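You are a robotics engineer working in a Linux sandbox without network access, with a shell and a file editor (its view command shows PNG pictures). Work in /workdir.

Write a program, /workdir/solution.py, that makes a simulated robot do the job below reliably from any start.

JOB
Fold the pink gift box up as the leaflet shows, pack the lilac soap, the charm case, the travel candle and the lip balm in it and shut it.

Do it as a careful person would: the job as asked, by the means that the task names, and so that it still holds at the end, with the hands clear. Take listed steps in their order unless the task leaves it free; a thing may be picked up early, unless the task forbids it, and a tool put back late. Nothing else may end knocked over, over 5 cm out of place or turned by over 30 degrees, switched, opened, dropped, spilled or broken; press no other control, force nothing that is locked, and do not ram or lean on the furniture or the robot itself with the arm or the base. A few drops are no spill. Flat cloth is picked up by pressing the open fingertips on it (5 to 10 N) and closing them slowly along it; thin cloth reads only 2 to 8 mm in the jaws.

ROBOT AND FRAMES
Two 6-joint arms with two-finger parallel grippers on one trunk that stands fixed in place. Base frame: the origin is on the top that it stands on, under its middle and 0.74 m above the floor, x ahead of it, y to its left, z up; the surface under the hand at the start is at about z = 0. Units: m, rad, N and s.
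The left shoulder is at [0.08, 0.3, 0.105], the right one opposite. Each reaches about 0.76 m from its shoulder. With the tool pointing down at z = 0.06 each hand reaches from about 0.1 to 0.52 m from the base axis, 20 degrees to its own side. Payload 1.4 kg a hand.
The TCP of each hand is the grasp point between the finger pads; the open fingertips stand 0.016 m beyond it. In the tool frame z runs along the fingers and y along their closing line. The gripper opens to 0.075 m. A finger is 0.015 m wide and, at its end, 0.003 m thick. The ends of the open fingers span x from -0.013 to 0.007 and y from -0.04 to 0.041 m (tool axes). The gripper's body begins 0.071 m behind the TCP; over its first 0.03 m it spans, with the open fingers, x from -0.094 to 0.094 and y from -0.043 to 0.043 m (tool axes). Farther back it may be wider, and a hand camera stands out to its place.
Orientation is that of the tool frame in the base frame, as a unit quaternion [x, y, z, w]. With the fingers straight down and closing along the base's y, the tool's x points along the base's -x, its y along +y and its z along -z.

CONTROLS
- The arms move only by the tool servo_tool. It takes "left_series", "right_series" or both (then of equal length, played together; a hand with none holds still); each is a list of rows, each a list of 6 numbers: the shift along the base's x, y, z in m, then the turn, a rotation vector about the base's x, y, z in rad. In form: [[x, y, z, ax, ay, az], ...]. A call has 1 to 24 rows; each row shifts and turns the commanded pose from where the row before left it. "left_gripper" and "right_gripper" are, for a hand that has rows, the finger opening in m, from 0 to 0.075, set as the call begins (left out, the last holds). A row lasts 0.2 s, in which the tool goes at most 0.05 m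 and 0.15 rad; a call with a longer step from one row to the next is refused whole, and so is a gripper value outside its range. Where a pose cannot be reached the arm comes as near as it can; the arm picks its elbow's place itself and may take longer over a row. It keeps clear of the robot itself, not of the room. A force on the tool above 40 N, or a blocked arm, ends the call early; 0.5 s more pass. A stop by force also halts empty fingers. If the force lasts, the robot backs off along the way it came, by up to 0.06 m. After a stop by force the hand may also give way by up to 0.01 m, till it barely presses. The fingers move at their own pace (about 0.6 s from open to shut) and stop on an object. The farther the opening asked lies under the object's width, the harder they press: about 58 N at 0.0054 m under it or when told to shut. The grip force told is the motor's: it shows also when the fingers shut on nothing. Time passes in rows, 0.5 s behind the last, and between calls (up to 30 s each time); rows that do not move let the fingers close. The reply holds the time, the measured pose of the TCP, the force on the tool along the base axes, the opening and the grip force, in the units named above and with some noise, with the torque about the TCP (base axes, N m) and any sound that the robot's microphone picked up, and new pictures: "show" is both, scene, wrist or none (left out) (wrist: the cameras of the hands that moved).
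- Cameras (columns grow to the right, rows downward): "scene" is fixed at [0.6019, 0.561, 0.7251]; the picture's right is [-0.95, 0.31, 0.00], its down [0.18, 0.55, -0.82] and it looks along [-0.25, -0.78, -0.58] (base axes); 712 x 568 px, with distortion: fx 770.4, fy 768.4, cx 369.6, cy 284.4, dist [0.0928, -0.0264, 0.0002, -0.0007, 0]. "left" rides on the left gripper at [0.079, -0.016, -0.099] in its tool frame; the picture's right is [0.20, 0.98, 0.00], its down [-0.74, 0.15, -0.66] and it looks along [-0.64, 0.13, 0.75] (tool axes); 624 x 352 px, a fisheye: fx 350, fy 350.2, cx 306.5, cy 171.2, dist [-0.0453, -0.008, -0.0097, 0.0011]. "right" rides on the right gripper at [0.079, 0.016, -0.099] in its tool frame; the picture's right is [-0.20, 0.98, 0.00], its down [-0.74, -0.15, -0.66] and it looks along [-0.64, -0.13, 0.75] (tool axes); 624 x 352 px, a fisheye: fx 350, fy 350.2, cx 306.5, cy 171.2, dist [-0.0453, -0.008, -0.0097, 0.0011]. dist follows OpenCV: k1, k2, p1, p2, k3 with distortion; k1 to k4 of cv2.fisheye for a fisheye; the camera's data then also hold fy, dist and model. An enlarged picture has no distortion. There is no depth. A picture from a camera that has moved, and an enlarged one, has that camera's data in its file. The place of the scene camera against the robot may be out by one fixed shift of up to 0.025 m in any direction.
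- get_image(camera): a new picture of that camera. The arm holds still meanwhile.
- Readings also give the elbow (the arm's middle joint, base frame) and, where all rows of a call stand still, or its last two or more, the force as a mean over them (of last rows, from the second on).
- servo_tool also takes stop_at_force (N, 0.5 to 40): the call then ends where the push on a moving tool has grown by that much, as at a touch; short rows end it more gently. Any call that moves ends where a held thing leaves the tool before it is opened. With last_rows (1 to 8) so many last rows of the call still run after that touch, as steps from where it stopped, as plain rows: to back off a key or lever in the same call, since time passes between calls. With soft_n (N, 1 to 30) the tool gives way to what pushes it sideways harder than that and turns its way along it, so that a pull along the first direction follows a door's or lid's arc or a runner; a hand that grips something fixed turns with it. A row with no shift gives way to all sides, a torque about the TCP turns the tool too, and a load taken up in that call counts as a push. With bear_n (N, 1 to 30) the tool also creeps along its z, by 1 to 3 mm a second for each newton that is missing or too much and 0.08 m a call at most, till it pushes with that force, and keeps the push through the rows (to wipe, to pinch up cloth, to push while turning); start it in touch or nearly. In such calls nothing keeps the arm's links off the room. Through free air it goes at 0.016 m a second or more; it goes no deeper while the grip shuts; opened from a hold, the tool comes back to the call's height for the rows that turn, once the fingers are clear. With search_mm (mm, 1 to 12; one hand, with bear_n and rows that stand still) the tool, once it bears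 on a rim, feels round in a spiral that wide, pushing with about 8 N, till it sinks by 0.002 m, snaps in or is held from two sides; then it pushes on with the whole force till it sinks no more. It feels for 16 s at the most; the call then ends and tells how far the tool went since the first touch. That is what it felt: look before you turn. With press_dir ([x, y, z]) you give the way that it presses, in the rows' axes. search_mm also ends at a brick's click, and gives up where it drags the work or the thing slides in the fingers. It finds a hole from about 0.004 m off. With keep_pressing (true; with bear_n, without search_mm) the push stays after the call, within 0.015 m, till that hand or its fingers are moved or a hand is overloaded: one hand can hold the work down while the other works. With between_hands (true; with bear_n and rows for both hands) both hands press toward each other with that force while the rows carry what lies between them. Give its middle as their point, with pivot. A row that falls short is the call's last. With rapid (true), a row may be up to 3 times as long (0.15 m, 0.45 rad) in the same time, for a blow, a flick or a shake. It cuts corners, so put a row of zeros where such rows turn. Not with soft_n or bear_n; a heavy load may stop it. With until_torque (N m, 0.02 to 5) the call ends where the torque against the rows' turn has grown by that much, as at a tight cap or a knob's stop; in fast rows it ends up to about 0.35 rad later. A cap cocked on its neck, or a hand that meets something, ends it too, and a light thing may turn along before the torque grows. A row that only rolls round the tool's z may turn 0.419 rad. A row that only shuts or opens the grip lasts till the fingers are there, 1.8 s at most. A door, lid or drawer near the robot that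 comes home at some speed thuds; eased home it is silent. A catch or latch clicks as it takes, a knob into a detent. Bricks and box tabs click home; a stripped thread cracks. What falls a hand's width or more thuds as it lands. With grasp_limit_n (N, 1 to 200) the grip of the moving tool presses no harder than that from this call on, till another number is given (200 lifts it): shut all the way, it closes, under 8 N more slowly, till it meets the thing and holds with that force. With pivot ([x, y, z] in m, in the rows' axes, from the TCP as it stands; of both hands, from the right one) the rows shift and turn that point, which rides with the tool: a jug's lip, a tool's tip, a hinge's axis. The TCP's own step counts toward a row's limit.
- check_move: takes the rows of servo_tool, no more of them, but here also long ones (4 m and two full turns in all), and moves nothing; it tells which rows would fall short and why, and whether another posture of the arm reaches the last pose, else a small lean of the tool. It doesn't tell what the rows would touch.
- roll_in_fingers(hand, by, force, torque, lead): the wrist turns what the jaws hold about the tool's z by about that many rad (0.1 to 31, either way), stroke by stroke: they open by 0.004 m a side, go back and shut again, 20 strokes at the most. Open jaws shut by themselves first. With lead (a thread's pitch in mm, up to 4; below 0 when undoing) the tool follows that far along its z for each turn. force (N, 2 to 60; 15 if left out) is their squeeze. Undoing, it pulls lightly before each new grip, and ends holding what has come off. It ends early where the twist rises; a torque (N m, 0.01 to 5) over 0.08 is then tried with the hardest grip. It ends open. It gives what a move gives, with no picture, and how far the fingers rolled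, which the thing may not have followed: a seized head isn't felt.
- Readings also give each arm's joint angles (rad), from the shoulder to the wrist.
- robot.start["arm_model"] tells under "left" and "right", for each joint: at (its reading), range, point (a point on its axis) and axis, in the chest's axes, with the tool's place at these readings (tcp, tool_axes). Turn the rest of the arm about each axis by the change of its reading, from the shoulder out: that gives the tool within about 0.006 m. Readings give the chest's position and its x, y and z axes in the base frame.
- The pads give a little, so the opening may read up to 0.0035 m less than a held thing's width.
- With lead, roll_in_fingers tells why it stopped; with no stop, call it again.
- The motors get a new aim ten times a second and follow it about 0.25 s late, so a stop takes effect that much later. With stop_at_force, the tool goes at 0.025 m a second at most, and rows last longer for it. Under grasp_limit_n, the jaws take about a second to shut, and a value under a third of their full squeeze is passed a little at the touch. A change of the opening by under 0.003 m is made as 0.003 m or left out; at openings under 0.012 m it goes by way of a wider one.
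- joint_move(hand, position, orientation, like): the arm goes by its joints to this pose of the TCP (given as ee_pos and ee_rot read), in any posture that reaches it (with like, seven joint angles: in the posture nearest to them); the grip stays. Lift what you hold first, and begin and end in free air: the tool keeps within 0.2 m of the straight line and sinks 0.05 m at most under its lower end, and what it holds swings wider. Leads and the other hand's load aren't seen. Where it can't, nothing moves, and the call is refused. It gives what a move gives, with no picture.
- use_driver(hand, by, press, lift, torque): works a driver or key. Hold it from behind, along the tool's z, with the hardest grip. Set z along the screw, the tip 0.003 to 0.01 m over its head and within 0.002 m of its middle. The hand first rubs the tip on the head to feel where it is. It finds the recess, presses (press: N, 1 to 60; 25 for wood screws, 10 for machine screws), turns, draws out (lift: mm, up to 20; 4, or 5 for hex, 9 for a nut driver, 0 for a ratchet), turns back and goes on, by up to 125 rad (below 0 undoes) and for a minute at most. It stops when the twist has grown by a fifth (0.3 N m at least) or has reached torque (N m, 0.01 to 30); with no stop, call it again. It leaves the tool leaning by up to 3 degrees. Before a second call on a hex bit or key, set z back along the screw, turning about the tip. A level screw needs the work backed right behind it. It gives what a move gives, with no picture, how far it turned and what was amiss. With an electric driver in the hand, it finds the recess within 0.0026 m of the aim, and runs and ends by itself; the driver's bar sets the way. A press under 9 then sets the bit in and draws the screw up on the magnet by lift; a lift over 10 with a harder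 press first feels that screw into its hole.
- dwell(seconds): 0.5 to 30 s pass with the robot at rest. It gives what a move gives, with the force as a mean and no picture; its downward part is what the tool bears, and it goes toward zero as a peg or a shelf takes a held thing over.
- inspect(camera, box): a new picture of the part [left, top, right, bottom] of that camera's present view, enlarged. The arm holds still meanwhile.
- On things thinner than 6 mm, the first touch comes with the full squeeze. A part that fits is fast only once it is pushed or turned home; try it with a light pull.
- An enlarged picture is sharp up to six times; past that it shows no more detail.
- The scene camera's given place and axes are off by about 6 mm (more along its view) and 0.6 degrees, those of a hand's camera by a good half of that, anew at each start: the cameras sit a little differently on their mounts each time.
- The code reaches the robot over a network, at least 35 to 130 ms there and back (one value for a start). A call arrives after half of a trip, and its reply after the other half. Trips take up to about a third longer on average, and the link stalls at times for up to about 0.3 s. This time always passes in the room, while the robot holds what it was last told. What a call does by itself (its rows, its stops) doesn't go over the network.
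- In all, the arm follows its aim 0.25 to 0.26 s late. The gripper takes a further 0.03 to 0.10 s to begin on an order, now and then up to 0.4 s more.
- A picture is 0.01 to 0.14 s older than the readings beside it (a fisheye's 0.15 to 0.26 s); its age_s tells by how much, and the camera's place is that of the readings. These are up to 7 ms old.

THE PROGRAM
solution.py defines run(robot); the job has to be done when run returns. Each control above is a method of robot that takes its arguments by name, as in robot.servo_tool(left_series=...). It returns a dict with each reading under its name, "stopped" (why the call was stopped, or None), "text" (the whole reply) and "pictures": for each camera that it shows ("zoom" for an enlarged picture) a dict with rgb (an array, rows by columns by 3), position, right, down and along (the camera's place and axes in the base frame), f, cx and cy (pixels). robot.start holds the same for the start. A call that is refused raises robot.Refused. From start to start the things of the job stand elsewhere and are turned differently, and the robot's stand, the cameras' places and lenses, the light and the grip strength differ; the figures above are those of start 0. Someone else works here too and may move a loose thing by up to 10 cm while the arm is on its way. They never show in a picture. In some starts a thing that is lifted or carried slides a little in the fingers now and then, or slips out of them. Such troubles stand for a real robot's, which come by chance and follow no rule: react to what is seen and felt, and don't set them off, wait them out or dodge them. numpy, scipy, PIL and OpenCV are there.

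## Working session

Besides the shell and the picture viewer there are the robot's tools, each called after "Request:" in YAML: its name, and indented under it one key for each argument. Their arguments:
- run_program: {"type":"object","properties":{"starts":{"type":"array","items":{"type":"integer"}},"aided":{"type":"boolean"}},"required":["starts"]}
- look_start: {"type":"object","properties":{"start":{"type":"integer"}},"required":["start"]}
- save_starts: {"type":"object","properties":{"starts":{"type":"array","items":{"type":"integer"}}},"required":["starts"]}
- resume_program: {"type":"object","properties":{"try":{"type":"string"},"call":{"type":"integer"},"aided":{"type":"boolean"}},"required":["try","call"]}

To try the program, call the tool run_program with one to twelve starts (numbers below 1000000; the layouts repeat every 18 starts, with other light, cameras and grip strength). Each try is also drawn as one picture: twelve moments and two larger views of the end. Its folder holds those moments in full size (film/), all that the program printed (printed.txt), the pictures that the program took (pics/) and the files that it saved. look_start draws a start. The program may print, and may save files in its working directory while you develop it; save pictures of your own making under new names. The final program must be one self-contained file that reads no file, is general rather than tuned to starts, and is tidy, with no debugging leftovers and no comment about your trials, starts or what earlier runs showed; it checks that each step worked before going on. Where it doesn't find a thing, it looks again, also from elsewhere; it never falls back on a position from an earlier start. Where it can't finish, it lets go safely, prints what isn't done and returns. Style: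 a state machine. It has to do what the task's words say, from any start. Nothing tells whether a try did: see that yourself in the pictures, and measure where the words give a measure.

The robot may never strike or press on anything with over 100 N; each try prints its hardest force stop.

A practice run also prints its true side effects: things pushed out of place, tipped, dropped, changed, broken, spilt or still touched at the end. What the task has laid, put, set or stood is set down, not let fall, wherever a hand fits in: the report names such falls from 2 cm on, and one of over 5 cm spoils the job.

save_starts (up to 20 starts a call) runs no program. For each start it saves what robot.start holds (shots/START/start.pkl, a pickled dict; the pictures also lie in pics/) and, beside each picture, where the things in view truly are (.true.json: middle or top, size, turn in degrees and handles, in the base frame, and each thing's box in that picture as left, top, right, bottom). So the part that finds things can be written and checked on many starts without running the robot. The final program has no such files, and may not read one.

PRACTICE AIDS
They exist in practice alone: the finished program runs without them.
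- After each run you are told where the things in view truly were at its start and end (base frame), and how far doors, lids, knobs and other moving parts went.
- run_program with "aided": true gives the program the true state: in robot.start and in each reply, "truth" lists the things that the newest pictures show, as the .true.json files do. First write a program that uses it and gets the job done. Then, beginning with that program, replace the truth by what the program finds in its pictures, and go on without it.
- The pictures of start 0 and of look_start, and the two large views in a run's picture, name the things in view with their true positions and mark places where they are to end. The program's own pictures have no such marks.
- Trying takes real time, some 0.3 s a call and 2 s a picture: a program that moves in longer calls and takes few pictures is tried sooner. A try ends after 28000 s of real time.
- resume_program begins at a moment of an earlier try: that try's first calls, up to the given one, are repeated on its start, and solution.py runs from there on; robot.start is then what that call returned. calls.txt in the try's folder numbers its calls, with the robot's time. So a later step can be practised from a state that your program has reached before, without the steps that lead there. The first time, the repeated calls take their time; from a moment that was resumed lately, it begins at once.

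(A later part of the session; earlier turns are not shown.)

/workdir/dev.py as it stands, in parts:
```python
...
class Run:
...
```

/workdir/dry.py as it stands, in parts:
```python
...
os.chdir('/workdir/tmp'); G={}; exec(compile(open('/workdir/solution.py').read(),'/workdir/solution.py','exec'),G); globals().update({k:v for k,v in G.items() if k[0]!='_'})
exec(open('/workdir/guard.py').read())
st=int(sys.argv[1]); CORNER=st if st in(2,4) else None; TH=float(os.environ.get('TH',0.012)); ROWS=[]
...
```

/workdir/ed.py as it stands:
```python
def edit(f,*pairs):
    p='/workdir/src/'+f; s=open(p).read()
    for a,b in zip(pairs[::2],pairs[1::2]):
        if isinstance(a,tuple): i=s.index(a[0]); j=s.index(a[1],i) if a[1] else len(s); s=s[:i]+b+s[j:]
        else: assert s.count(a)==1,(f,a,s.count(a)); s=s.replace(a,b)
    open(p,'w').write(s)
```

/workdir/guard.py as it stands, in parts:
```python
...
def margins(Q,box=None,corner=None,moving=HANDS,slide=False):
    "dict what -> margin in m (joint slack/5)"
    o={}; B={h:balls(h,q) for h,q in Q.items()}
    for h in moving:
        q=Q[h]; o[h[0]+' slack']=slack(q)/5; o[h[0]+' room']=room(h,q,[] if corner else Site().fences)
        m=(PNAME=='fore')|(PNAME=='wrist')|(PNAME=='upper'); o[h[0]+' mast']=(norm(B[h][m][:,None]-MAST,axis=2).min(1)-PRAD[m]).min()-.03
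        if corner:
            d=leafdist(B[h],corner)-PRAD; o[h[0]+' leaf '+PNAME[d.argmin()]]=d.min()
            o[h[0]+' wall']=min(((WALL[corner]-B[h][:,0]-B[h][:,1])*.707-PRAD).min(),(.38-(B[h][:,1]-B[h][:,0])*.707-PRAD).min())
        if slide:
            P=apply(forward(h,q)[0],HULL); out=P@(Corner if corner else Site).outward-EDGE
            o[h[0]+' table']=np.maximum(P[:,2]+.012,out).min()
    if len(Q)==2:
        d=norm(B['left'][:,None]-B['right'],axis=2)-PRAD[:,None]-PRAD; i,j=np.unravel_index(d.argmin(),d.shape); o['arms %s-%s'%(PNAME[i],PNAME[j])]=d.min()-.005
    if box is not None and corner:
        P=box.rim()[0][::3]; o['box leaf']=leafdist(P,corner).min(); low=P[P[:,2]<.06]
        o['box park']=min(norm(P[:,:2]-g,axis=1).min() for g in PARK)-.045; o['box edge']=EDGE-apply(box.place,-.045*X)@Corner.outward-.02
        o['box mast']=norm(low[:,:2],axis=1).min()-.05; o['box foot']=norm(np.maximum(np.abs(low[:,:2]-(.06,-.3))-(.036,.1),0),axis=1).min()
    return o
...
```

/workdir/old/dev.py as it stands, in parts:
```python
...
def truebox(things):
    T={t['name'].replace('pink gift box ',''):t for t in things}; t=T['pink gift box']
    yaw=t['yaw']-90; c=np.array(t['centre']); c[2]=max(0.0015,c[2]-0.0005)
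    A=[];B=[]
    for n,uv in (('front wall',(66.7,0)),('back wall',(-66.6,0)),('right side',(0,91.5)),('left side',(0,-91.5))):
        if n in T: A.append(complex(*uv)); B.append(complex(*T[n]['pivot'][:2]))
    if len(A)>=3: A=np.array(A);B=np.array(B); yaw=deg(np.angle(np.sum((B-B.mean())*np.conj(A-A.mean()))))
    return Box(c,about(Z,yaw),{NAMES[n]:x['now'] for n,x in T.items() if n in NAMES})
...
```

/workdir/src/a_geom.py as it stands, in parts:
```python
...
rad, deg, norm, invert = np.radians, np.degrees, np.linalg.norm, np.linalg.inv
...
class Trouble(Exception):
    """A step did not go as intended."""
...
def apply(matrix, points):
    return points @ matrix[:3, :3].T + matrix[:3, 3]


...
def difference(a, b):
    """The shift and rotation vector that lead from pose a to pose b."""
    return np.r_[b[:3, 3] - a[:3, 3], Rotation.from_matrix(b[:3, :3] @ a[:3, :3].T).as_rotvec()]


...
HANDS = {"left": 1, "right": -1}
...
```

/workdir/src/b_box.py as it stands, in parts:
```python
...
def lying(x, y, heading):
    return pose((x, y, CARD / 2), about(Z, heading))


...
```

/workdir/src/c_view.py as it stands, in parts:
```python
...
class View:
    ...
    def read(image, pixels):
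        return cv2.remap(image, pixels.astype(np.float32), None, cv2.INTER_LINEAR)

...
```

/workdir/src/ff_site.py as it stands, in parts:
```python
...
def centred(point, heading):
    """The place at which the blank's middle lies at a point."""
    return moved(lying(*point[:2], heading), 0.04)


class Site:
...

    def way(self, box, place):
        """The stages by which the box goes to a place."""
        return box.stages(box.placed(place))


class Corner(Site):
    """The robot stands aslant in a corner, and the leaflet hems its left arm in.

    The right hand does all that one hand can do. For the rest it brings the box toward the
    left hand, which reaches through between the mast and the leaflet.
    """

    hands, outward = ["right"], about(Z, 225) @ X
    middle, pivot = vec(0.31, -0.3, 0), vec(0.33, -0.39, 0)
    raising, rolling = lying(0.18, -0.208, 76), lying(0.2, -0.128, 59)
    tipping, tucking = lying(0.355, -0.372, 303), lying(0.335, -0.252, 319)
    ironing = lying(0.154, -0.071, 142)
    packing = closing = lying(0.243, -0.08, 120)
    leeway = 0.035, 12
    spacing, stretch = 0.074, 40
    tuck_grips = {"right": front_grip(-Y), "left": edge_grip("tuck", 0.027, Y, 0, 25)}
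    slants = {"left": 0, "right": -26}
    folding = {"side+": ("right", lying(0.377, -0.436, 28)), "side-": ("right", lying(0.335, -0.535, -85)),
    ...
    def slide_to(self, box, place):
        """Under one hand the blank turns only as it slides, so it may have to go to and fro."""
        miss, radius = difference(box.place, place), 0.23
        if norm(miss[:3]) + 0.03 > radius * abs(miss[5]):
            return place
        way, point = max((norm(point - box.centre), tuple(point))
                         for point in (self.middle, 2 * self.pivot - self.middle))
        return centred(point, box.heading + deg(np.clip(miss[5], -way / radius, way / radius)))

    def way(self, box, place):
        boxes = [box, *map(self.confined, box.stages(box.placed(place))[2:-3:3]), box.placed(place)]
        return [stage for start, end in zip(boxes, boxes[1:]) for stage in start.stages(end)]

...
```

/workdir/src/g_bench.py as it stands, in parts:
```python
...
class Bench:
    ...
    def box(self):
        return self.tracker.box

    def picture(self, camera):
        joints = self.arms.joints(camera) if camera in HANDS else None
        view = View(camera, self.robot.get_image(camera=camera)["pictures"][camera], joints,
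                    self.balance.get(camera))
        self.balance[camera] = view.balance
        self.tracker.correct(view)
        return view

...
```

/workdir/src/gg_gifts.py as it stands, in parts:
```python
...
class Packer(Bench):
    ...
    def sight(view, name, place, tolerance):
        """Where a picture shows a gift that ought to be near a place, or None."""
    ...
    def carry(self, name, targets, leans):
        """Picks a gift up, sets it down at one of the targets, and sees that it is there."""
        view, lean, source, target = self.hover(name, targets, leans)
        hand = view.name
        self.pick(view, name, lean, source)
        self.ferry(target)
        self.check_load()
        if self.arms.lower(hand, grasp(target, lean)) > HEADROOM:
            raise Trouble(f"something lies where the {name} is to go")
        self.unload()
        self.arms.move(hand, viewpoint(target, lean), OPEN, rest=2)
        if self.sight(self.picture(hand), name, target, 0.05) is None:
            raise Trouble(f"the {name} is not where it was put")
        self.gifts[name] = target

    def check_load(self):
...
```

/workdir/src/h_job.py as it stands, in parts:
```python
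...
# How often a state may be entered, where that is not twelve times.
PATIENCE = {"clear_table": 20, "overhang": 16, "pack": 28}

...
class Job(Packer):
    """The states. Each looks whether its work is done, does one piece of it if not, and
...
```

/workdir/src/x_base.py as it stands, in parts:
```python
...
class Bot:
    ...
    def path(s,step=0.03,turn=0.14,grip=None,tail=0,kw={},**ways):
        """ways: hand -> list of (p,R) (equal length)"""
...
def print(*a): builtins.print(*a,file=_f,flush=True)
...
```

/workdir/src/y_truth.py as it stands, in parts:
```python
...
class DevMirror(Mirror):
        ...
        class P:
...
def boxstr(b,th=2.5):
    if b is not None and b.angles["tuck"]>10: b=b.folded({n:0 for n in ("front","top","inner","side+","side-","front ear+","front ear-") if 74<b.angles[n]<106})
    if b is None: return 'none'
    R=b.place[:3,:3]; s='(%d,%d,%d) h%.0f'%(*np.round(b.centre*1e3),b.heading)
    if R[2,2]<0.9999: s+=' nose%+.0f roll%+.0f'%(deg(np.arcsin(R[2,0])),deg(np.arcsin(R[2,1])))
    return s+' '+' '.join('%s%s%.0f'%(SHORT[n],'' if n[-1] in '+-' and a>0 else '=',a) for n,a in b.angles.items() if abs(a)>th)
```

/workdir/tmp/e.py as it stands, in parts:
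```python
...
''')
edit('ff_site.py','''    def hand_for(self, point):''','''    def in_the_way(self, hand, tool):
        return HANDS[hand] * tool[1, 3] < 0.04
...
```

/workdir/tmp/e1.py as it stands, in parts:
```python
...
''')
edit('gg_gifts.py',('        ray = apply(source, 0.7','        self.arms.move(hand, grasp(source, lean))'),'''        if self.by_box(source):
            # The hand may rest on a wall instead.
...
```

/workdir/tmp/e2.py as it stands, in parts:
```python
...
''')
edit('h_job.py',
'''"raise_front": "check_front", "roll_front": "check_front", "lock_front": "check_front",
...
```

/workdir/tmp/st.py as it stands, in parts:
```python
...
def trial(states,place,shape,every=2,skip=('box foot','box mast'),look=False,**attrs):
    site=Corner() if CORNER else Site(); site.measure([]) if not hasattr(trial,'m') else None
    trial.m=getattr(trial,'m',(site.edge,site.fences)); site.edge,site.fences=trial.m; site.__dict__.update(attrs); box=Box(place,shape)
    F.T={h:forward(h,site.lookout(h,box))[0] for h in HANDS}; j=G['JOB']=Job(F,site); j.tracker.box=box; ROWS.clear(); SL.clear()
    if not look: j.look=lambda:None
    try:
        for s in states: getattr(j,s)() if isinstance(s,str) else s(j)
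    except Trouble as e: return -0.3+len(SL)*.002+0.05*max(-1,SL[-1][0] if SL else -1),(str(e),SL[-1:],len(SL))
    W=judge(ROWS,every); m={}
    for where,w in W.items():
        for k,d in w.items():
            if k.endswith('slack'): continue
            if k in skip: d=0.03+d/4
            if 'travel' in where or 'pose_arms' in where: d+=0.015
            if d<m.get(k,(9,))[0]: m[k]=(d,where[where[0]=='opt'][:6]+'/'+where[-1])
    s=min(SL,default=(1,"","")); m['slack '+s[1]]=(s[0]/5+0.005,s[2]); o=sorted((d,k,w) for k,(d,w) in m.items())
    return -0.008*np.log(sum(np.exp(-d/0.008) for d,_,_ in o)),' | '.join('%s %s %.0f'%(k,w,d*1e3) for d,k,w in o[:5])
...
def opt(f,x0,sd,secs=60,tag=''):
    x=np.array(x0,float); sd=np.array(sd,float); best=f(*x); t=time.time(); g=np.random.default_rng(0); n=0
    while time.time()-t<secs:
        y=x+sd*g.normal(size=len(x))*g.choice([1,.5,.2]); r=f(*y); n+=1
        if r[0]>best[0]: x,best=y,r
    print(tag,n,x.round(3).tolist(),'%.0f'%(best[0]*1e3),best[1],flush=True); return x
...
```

View /workdir/tmp/a.png

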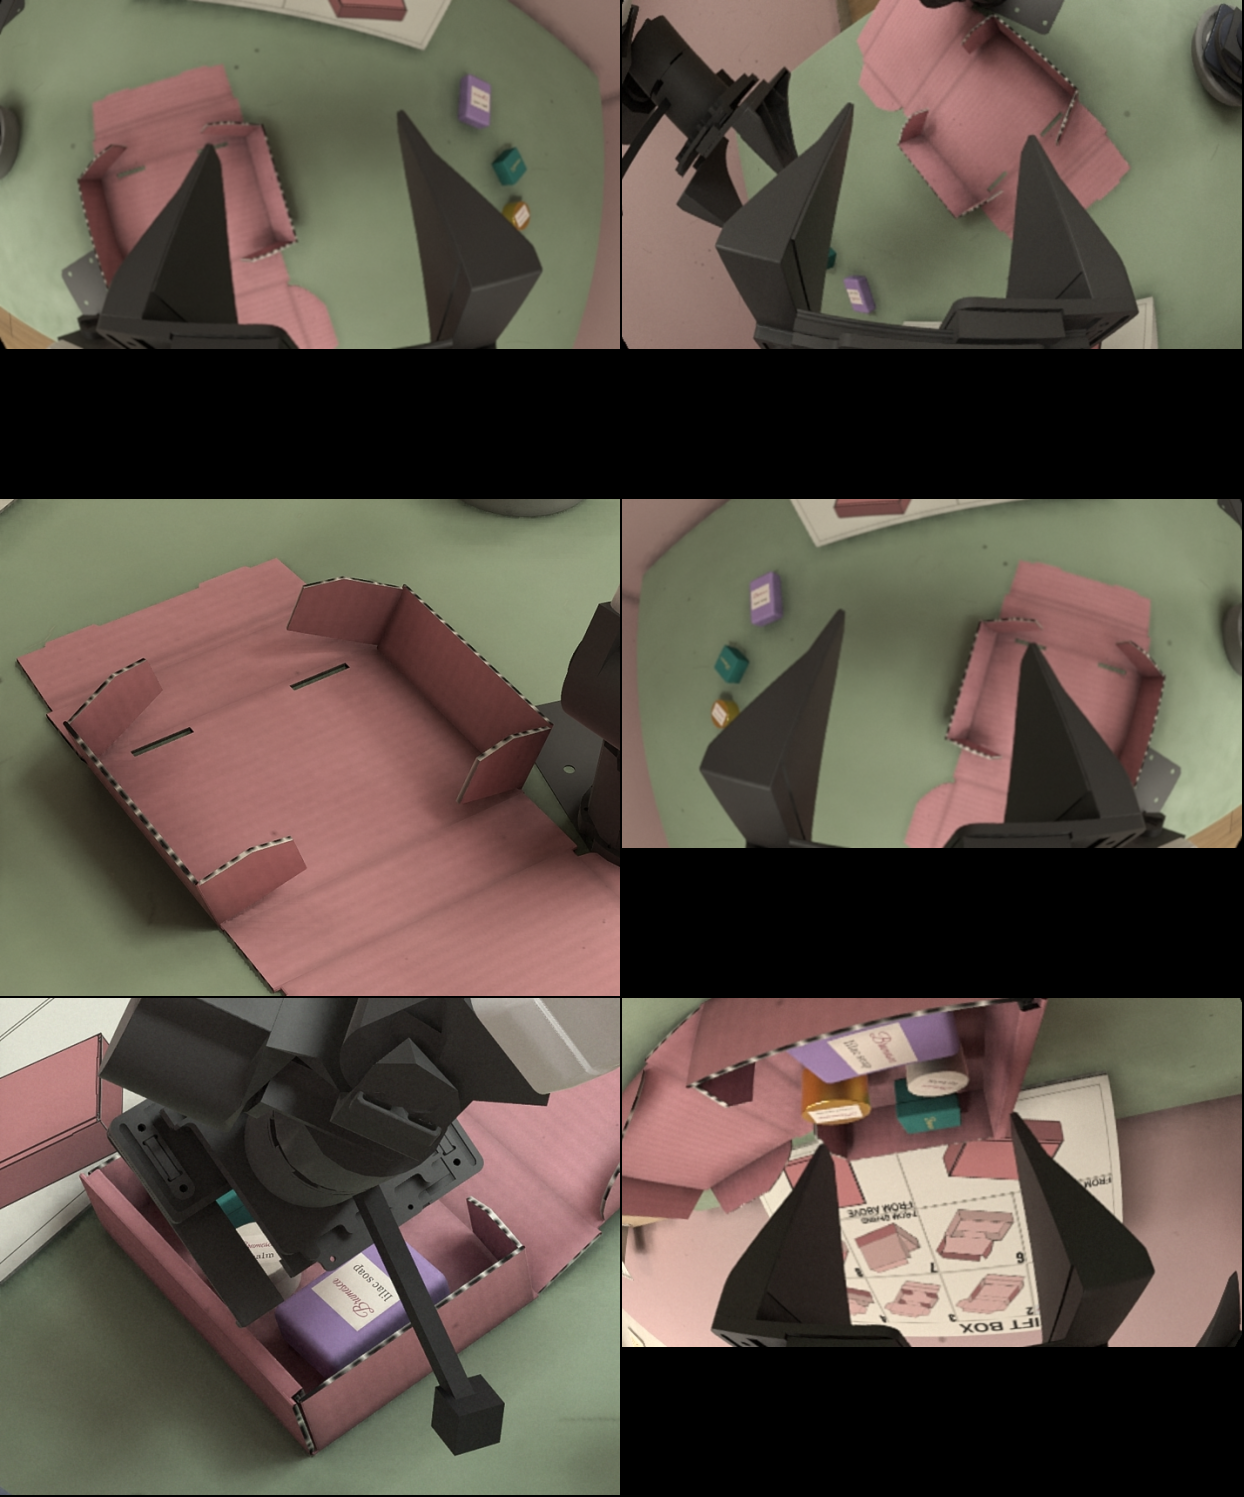

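```bash
cd /workdir && cat > tmp/tb.py <<'EOF'
import sys; sys.path.insert(0,'/workdir')
from dev import *
R=Run(sys.argv[1]); b=None
for n,name,k,x in R.L['log']:
    if x.get('truth'): b=truebox(x['truth'],b)
    if int(sys.argv[2])<=n<=int(sys.argv[3]) and name=='servo_tool':
        w='/'.join(f for f,_ in x['where'][-3:] if f not in('play','step','work','run'))
        print(n,w,*['%s%s w%.0f F%s'%(h[0],np.round(np.array(x[h+'_ee_pos'])*1e3).astype(int).tolist(),x[h+'_grip_width']*1e3,np.round(x[h+'_wrist_force']).astype(int).tolist()) for h in HANDS if h+'_series' in k],boxstr(b),(x['stopped'] or '')[:60])
EOF
python3 tmp/tb.py 075_start20 460 487; python3 tmp/tb.py 075_start22 442 476
```

```text
460 take/clamp r[392, -416, 40] w2 F[2, -2, 3] (317,-354,2) h51 s+69 fe+68 be+85 s-80 fe-77 be-86 
461 shift_box/guide r[291, -234, 40] w2 F[3, -2, 3] (199,-216,2) h79 s+69 fe+68 be+85 s-84 fe-77 be-86 
462 shift_box/settle r[288, -232, 40] w2 F[4, -5, 5] (198,-214,2) h79 s+69 fe+68 be+85 s-85 fe-77 be-86 
463 shift_box/settle r[288, -232, 40] w2 F[6, -4, 7] (198,-214,2) h80 s+69 fe+68 be+85 s-85 fe-77 be-86 
464 shift_box/release r[292, -233, 40] w2 F[-2, -1, 1] (200,-214,2) h79 s+69 fe+68 be+85 s-85 fe-77 be-86 
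465 release/grip r[292, -233, 40] w29 F[1, 0, 0] (206,-215,2) h80 s+69 fe+68 be+85 s-75 fe-77 be-86 
466 shift_box/release r[296, -245, 75] w29 F[0, 0, -1] (214,-223,14) h77 nose-1 roll-7 s+69 fe+68 be+85 s-74 fe-77 be-86 
467 look/pose_arms r[288, -227, 239] w75 F[0, 2, -1] (215,-222,2) h77 s+70 fe+68 be+85 s-69 fe-77 be-86 
468 look/pose_arms r[296, -238, 272] w75 F[1, 0, -1] (215,-222,2) h77 s+70 fe+68 be+85 s-69 fe-77 be-86 
469 look/pose_arms l[167, -107, 275] w75 F[0, 0, 0] (215,-222,2) h77 s+70 fe+68 be+85 s-69 fe-77 be-86 
472 make_way/pose_arms l[132, 157, 224] w75 F[0, -1, 0] (215,-222,2) h77 s+70 fe+68 be+85 s-69 fe-77 be-86 
473 take/travel r[319, -260, 103] w29 F[0, -1, -1] (215,-222,2) h77 s+70 fe+68 be+85 s-69 fe-77 be-86 
474 take/travel r[328, -260, 82] w29 F[2, 0, 0] (215,-222,2) h77 s+70 fe+68 be+85 s-69 fe-77 be-86 
475 take/settle r[321, -258, 75] w29 F[2, 0, 0] (215,-222,2) h77 s+70 fe+68 be+85 s-69 fe-77 be-86 
476 take/settle r[321, -258, 75] w29 F[-2, -1, 0] (215,-222,2) h77 s+70 fe+68 be+85 s-69 fe-77 be-86 
477 take/move r[324, -248, 39] w29 F[1, 1, 1] (215,-222,2) h77 s+70 fe+68 be+85 s-69 fe-77 be-86 
478 take/clamp r[314, -246, 41] w2 F[2, -1, 5] (218,-223,2) h77 s+70 fe+68 be+85 s-80 fe-77 be-86 
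479 shift_box/guide r[291, -232, 41] w2 F[4, -1, 4] (200,-212,2) h79 s+70 fe+68 be+85 s-84 fe-77 be-86 
480 shift_box/settle r[289, -232, 41] w2 F[4, -4, 6] (199,-212,2) h79 s+70 fe+68 be+85 s-85 fe-77 be-86 
481 shift_box/settle r[288, -231, 41] w2 F[5, -6, 10] (199,-212,2) h79 s+70 fe+68 be+85 s-85 fe-77 be-86 
482 shift_box/release r[293, -233, 42] w2 F[0, -1, 0] (200,-212,2) h79 s+70 fe+68 be+85 s-85 fe-77 be-86 
483 release/grip r[293, -232, 42] w29 F[0, 0, 0] (206,-213,2) h79 s+70 fe+68 be+85 s-76 fe-77 be-86 
484 shift_box/release r[298, -246, 76] w29 F[0, 0, -1] (214,-220,12) h77 nose-1 roll-6 s+70 fe+68 be+85 s-74 fe-77 be-86 
485 look/pose_arms r[288, -229, 240] w75 F[0, 1, -1] (213,-218,2) h78 s+72 fe+68 be+85 s-69 fe-77 be-86 
486 look/pose_arms r[295, -239, 271] w75 F[0, 0, 1] (213,-218,2) h78 s+72 fe+68 be+85 s-69 fe-77 be-86 
487 look/pose_arms l[166, -108, 276] w75 F[-1, 2, -2] (213,-218,2) h78 s+72 fe+68 be+85 s-69 fe-77 be-86 
442 take/clamp r[382, -421, 39] w2 F[0, -1, 4] (310,-354,2) h48 s+70 fe+68 be+86 s-79 fe-79 be-84 
443 shift_box/guide r[292, -240, 39] w2 F[3, -2, 6] (200,-216,2) h77 s+70 fe+68 be+86 s-84 fe-79 be-84 
444 shift_box/settle r[291, -238, 39] w2 F[4, -4, 5] (199,-215,2) h77 s+70 fe+68 be+86 s-84 fe-79 be-84 
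445 shift_box/settle r[290, -237, 39] w2 F[4, -5, 4] (199,-215,2) h78 s+70 fe+68 be+86 s-84 fe-79 be-84 
446 shift_box/release r[293, -238, 40] w2 F[1, 0, 2] (200,-215,2) h77 s+70 fe+68 be+86 s-84 fe-79 be-84 
447 release/grip r[294, -238, 40] w29 F[1, 0, 1] (206,-216,2) h78 s+70 fe+68 be+86 s-75 fe-79 be-84 
448 shift_box/release r[294, -249, 73] w29 F[0, 0, -1] (213,-223,15) h76 nose-1 roll-7 s+70 fe+68 be+86 s-76 fe-79 be-84 
449 look/pose_arms r[284, -227, 238] w75 F[0, 0, 1] (214,-222,2) h76 s+72 fe+68 be+86 s-69 fe-79 be-84 
450 look/pose_arms r[292, -237, 270] w75 F[0, 1, 0] (214,-222,2) h76 s+72 fe+68 be+86 s-69 fe-79 be-84 
451 look/pose_arms l[167, -109, 278] w75 F[-1, 0, -1] (214,-222,2) h76 s+72 fe+68 be+86 s-69 fe-79 be-84 
454 make_way/pose_arms l[132, 156, 225] w75 F[1, 0, 1] (214,-223,2) h76 s+72 fe+68 be+86 s-69 fe-79 be-84 
455 take/travel r[313, -312, 106] w40 F[-3, 0, -1] (214,-223,2) h76 s+72 fe+68 be+86 s-69 fe-79 be-84 
456 take/travel r[313, -311, 75] w40 F[2, 0, 0] (214,-222,2) h76 s+72 fe+68 be+86 s-69 fe-79 be-84 
457 take/settle r[314, -310, 71] w40 F[-2, 0, 0] (214,-222,2) h76 s+72 fe+68 be+86 s-69 fe-79 be-84 
458 take/move r[304, -290, 33] w40 F[2, -1, -1] (214,-222,2) h76 s+72 fe+68 be+86 s-69 fe-79 be-84 
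459 take/clamp r[303, -290, 33] w2 F[1, -2, 0] (215,-222,2) h76 s+71 fe+68 be+86 s-69 fe-79 be-84 
460 raise_front/guide r[266, -275, 127] w2 F[4, -2, 1] (208,-217,52) h77 nose-0 roll-29 ba=5 s+92 fe+68 be+86 s-78 fe-79 be-84 
461 slide_on/travel l[203, -38, 60] w44 F[1, -1, 2] (208,-217,52) h77 nose-0 roll-29 ba=5 s+92 fe+68 be+86 s-78 fe-79 be-84 
462 slide_on/settle l[200, -32, 54] w44 F[0, 0, 2] (208,-217,52) h77 nose-0 roll-29 ba=5 s+92 fe+68 be+86 s-78 fe-79 be-84 
463 raise_front/slide_on l[186, -77, 53] w44 F[0, 4, -1] (208,-218,51) h77 nose-0 roll-30 ba=5 s+92 fe+68 be+86 s-78 fe-79 be-84 
464 raise_front/guide r[282, -280, 36] w2 F[0, -1, 0] (202,-216,2) h76 fr=6 to=4 in=3 s+90 fe+68 be+86 s-85 fe-79 be-84 
465 raise_front/clamp l[185, -76, 50] w2 F[0, 3, 1] (203,-216,3) h77 fr=12 to=10 in=10 s+88 fe+68 be+86 s-85 fe-79 be-84 
466 raise_front/guide l[171, -142, 98] w2 F[-1, 7, 0] r[287, -283, 33] w2 F[1, 0, 8] (204,-220,2) h78 fr=70 to=5 in=4 s+84 fe+86 be+86 s-82 fe-86 be-84 
467 raise_front/guide l[162, -160, 99] w2 F[0, 7, 1] r[274, -284, 34] w3 F[8, -6, 7] (199,-220,2) h76 fr=85 to=4 s+92 fe+89 be+86 s-92 fe-89 be-84 
468 raise_front/guide l[180, -103, 82] w2 F[-2, 2, 4] r[273, -284, 33] w4 F[8, -6, 9] (199,-220,2) h76 fr=45 to=3 in=3 s+92 fe+89 be+86 s-92 fe-89 be-84 
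469 raise_front/release l[179, -103, 82] w2 F[-1, 1, 1] (199,-220,2) h76 fr=45 to=3 in=3 s+92 fe+89 be+86 s-92 fe-89 be-84 
470 release/grip l[179, -103, 82] w40 F[-1, 0, 0] (199,-220,2) h76 fr=40 s+92 fe+89 be+86 s-92 fe-89 be-84 
471 raise_front/release l[175, -82, 113] w40 F[0, -2, 0] (199,-221,2) h76 fr=40 s+92 fe+89 be+87 s-92 fe-89 be-84 
473 make_way/pose_arms l[131, 158, 218] w75 F[-1, 0, 0] (199,-220,2) h76 fr=40 s+92 fe+89 be+86 s-92 fe-89 be-84 
474 hold_down/guide r[259, -212, 39] w2 F[0, 0, 1] (204,-127,6) h59 nose+2 roll-2 fr=40 s+92 fe+89 be+86 s-92 fe-88 be-84 
475 hold_down/guide r[250, -216, 33] w2 F[3, 2, 12] (196,-130,2) h58 fr=40 s+92 fe+89 be+86 s-92 fe-88 be-84 
476 roll_front l[254, 32, 59] w52 F[0, 0, 2] (196,-130,2) h58 fr=40 s+92 fe+68 be+86 s-92 fe-88 be-84 
```

```bash
cd /workdir && python3 - <<'EOF'
from ed import edit
edit('ff_site.py',('        """Under one hand the blank turns','    def way(self, box, place):\n        boxes'),'''        """Under one hand the blank turns only as it slides, and by less than the hand does.

        So it may have to go to and fro.
        """
        miss, radius = difference(box.place, place), 0.23
        start, end = apply(box.place, -0.04 * X), apply(place, -0.04 * X)
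        if norm(miss[:3]) + 0.03 < radius * abs(miss[5]):
            end = max((self.middle, 2 * self.pivot - self.middle), key=lambda end: norm(end - start))
        most = (norm(end - start) + 0.03) / radius
        return centred(end, box.heading + deg(np.clip(2.2 * miss[5], -most, most)))

''')
edit('gg_gifts.py','''        if self.sight(self.picture(hand), name, target, 0.05) is None:
            raise Trouble(f"the {name} is not where it was put")
        self.gifts[name] = target
''','''        if self.sight(self.picture(hand), name, target, 0.05) is not None:
            self.gifts[name] = target
''','"""Picks a gift up, sets it down at one of the targets, and sees that it is there."""','"""Takes a gift to one of the targets; unless it is then seen there, it counts as missing."""')
edit('h_job.py','"overhang": 16','"overhang": 28')
s=open('guard.py').read()
s=s.replace("        o['box mast']=","        o['box base']=norm(P[P[:,2]>.02,:2]-(.08,-.3),axis=1).min(initial=1)-.047\n        o['box mast']=")
open('guard.py','w').write(s)
EOF
TH=0.03 ./dc | grep -E "base|END|!!" | sed 's/box foot=0,//' | cut -c1-150
cat > tmp/o.txt <<'EOF'
import sys
def f(x,y,h):
    p=lying(x,y,h); return trial(['raise_front'],p,S2,raising=p,every=3)
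print(f(.18,-.208,76))
opt(f,eval(os.environ['X0']),(.02,.02,8),100)
EOF
export OMP_NUM_THREADS=1; X0='(.22,-.19,70)' python3 tmp/st.py 4 < tmp/o.txt & X0='(.19,-.19,95)' python3 tmp/st.py 4 < tmp/o.txt; wait
```

```text
survey clear_table clear_table clear_table clear_table clear_table clear_table centre_blank calibrate overhang overhang overhang overhang overhang ove
== END overhang 399 t820 (279,-375,2) h-108 
raise_front/shift_box/release r room=19, box base=1, 
raise_front/take/clamp box base=0, 
raise_front/clamp box base=0, 
raise_front/guide arms body-body=16, box base=-37, 
raise_front/release box base=0, 
raise_front/hold_down/guide r room=8, box base=0, 
fold_tuck/guide box base=24,
survey clear_table clear_table clear_table clear_table clear_table centre_blank calibrate overhang overhang lift_sides lift_sides overhang overhang ov
== END done 542 t1021 (262,-269,2) h-160 
(np.float64(-0.036836594917316695), 'box base f/guide -37 | r room f/guide 8 | arms body-body f/guide 23 | l table f/slide_on 23 | box foot f/clamp 30')
 598 [0.222, -0.163, 91.272] 3 r room f/guide 8 | l leaf body f/slide_on 21 | slack l3 travel 21 | l table f/slide_on 24 | l room f/clamp 26
(np.float64(-0.036836594917316695), 'box base f/guide -37 | r room f/guide 8 | arms body-body f/guide 23 | l table f/slide_on 23 | box foot f/clamp 30')
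 594 [0.222, -0.165, 91.185] 3 r room f/guide 8 | slack r4 travel 21 | l leaf body f/slide_on 21 | l table f/slide_on 24 | box base f/guide 25
```

```bash
cd /workdir && python3 - <<'EOF'
from ed import edit
edit('ff_site.py','2.2 * miss[5]','1.7 * miss[5]','lying(0.18, -0.208, 76)','lying(0.222, -0.164, 91)')
EOF
TH=0.02 ./dc | grep -E "raise_f|fold_t|base|END|!!" | sed 's/box foot=0,//' | cut -c1-150;  ./mkdev troubles=3
```

```text
raise_front/shift_box/guide r room=19,
raise_front/release/grip r room=19,
raise_front/shift_box/release r room=19,
raise_front/slide_on/travel l leaf body=2,
raise_front/slide_on l leaf body=11,
raise_front/guide arms body-body=19,
raise_front/hold_down/guide r room=8, 
fold_tuck/take/clamp 
fold_tuck/shift_box/guide 
survey clear_table clear_table clear_table clear_table clear_table clear_table centre_blank calibrate overhang overhang overhang overhang lift_sides l
== END done 586 t1100 (279,-375,2) h-108 
survey clear_table clear_table clear_table clear_table clear_table centre_blank calibrate overhang overhang lift_sides lift_sides overhang overhang ov
== END done 542 t1023 (262,-269,2) h-160 
```

```bash
cd /workdir && sed -i "s/d+=0.015/d+=float(os.environ.get('TB',0.015))/" tmp/st.py; cat > tmp/o.txt <<'EOF'
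Job.hold_down=lambda s,b:None
def f(x,y,h):
    p=lying(x,y,h); return trial(['raise_front'],p,S2,raising=p,every=1)
print(f(.222,-.164,91))
opt(f,eval(os.environ['X0']),(.01,.015,6),60)
EOF
export OMP_NUM_THREADS=1 TB=0.003; X0='(.235,-.2,78)' python3 tmp/st.py 4 < tmp/o.txt & X0='(.22,-.17,95)' python3 tmp/st.py 4 < tmp/o.txt; wait
```

```text
(np.float64(0.0011821536755527344), 'l leaf body f/travel 5 | arms body-body f/guide 19 | slack r4 travel 21 | l table f/slide_on 23 | box base f/guide 26')
 325 [0.208, -0.174, 89.291] 4 l leaf body f/travel 15 | box base f/guide 16 | arms body-body f/guide 18 | l room f/slide_on 19 | l table f/slide_on 23
(np.float64(0.0011821536755527344), 'l leaf body f/travel 5 | arms body-body f/guide 19 | slack r4 travel 21 | l table f/slide_on 23 | box base f/guide 26')
 324 [0.209, -0.173, 89.536] 4 l leaf body f/travel 15 | box base f/guide 17 | arms body-body f/guide 18 | l room f/slide_on 20 | l table f/slide_on 23
```

```bash
cd /workdir && python3 - <<'EOF'
from ed import edit
edit('ff_site.py','lying(0.222, -0.164, 91)','lying(0.21, -0.174, 89)')
EOF
./mkdev troubles=5; mkdir -p old/v9; cp src/* old/v9/
```

```text
(no output)
```

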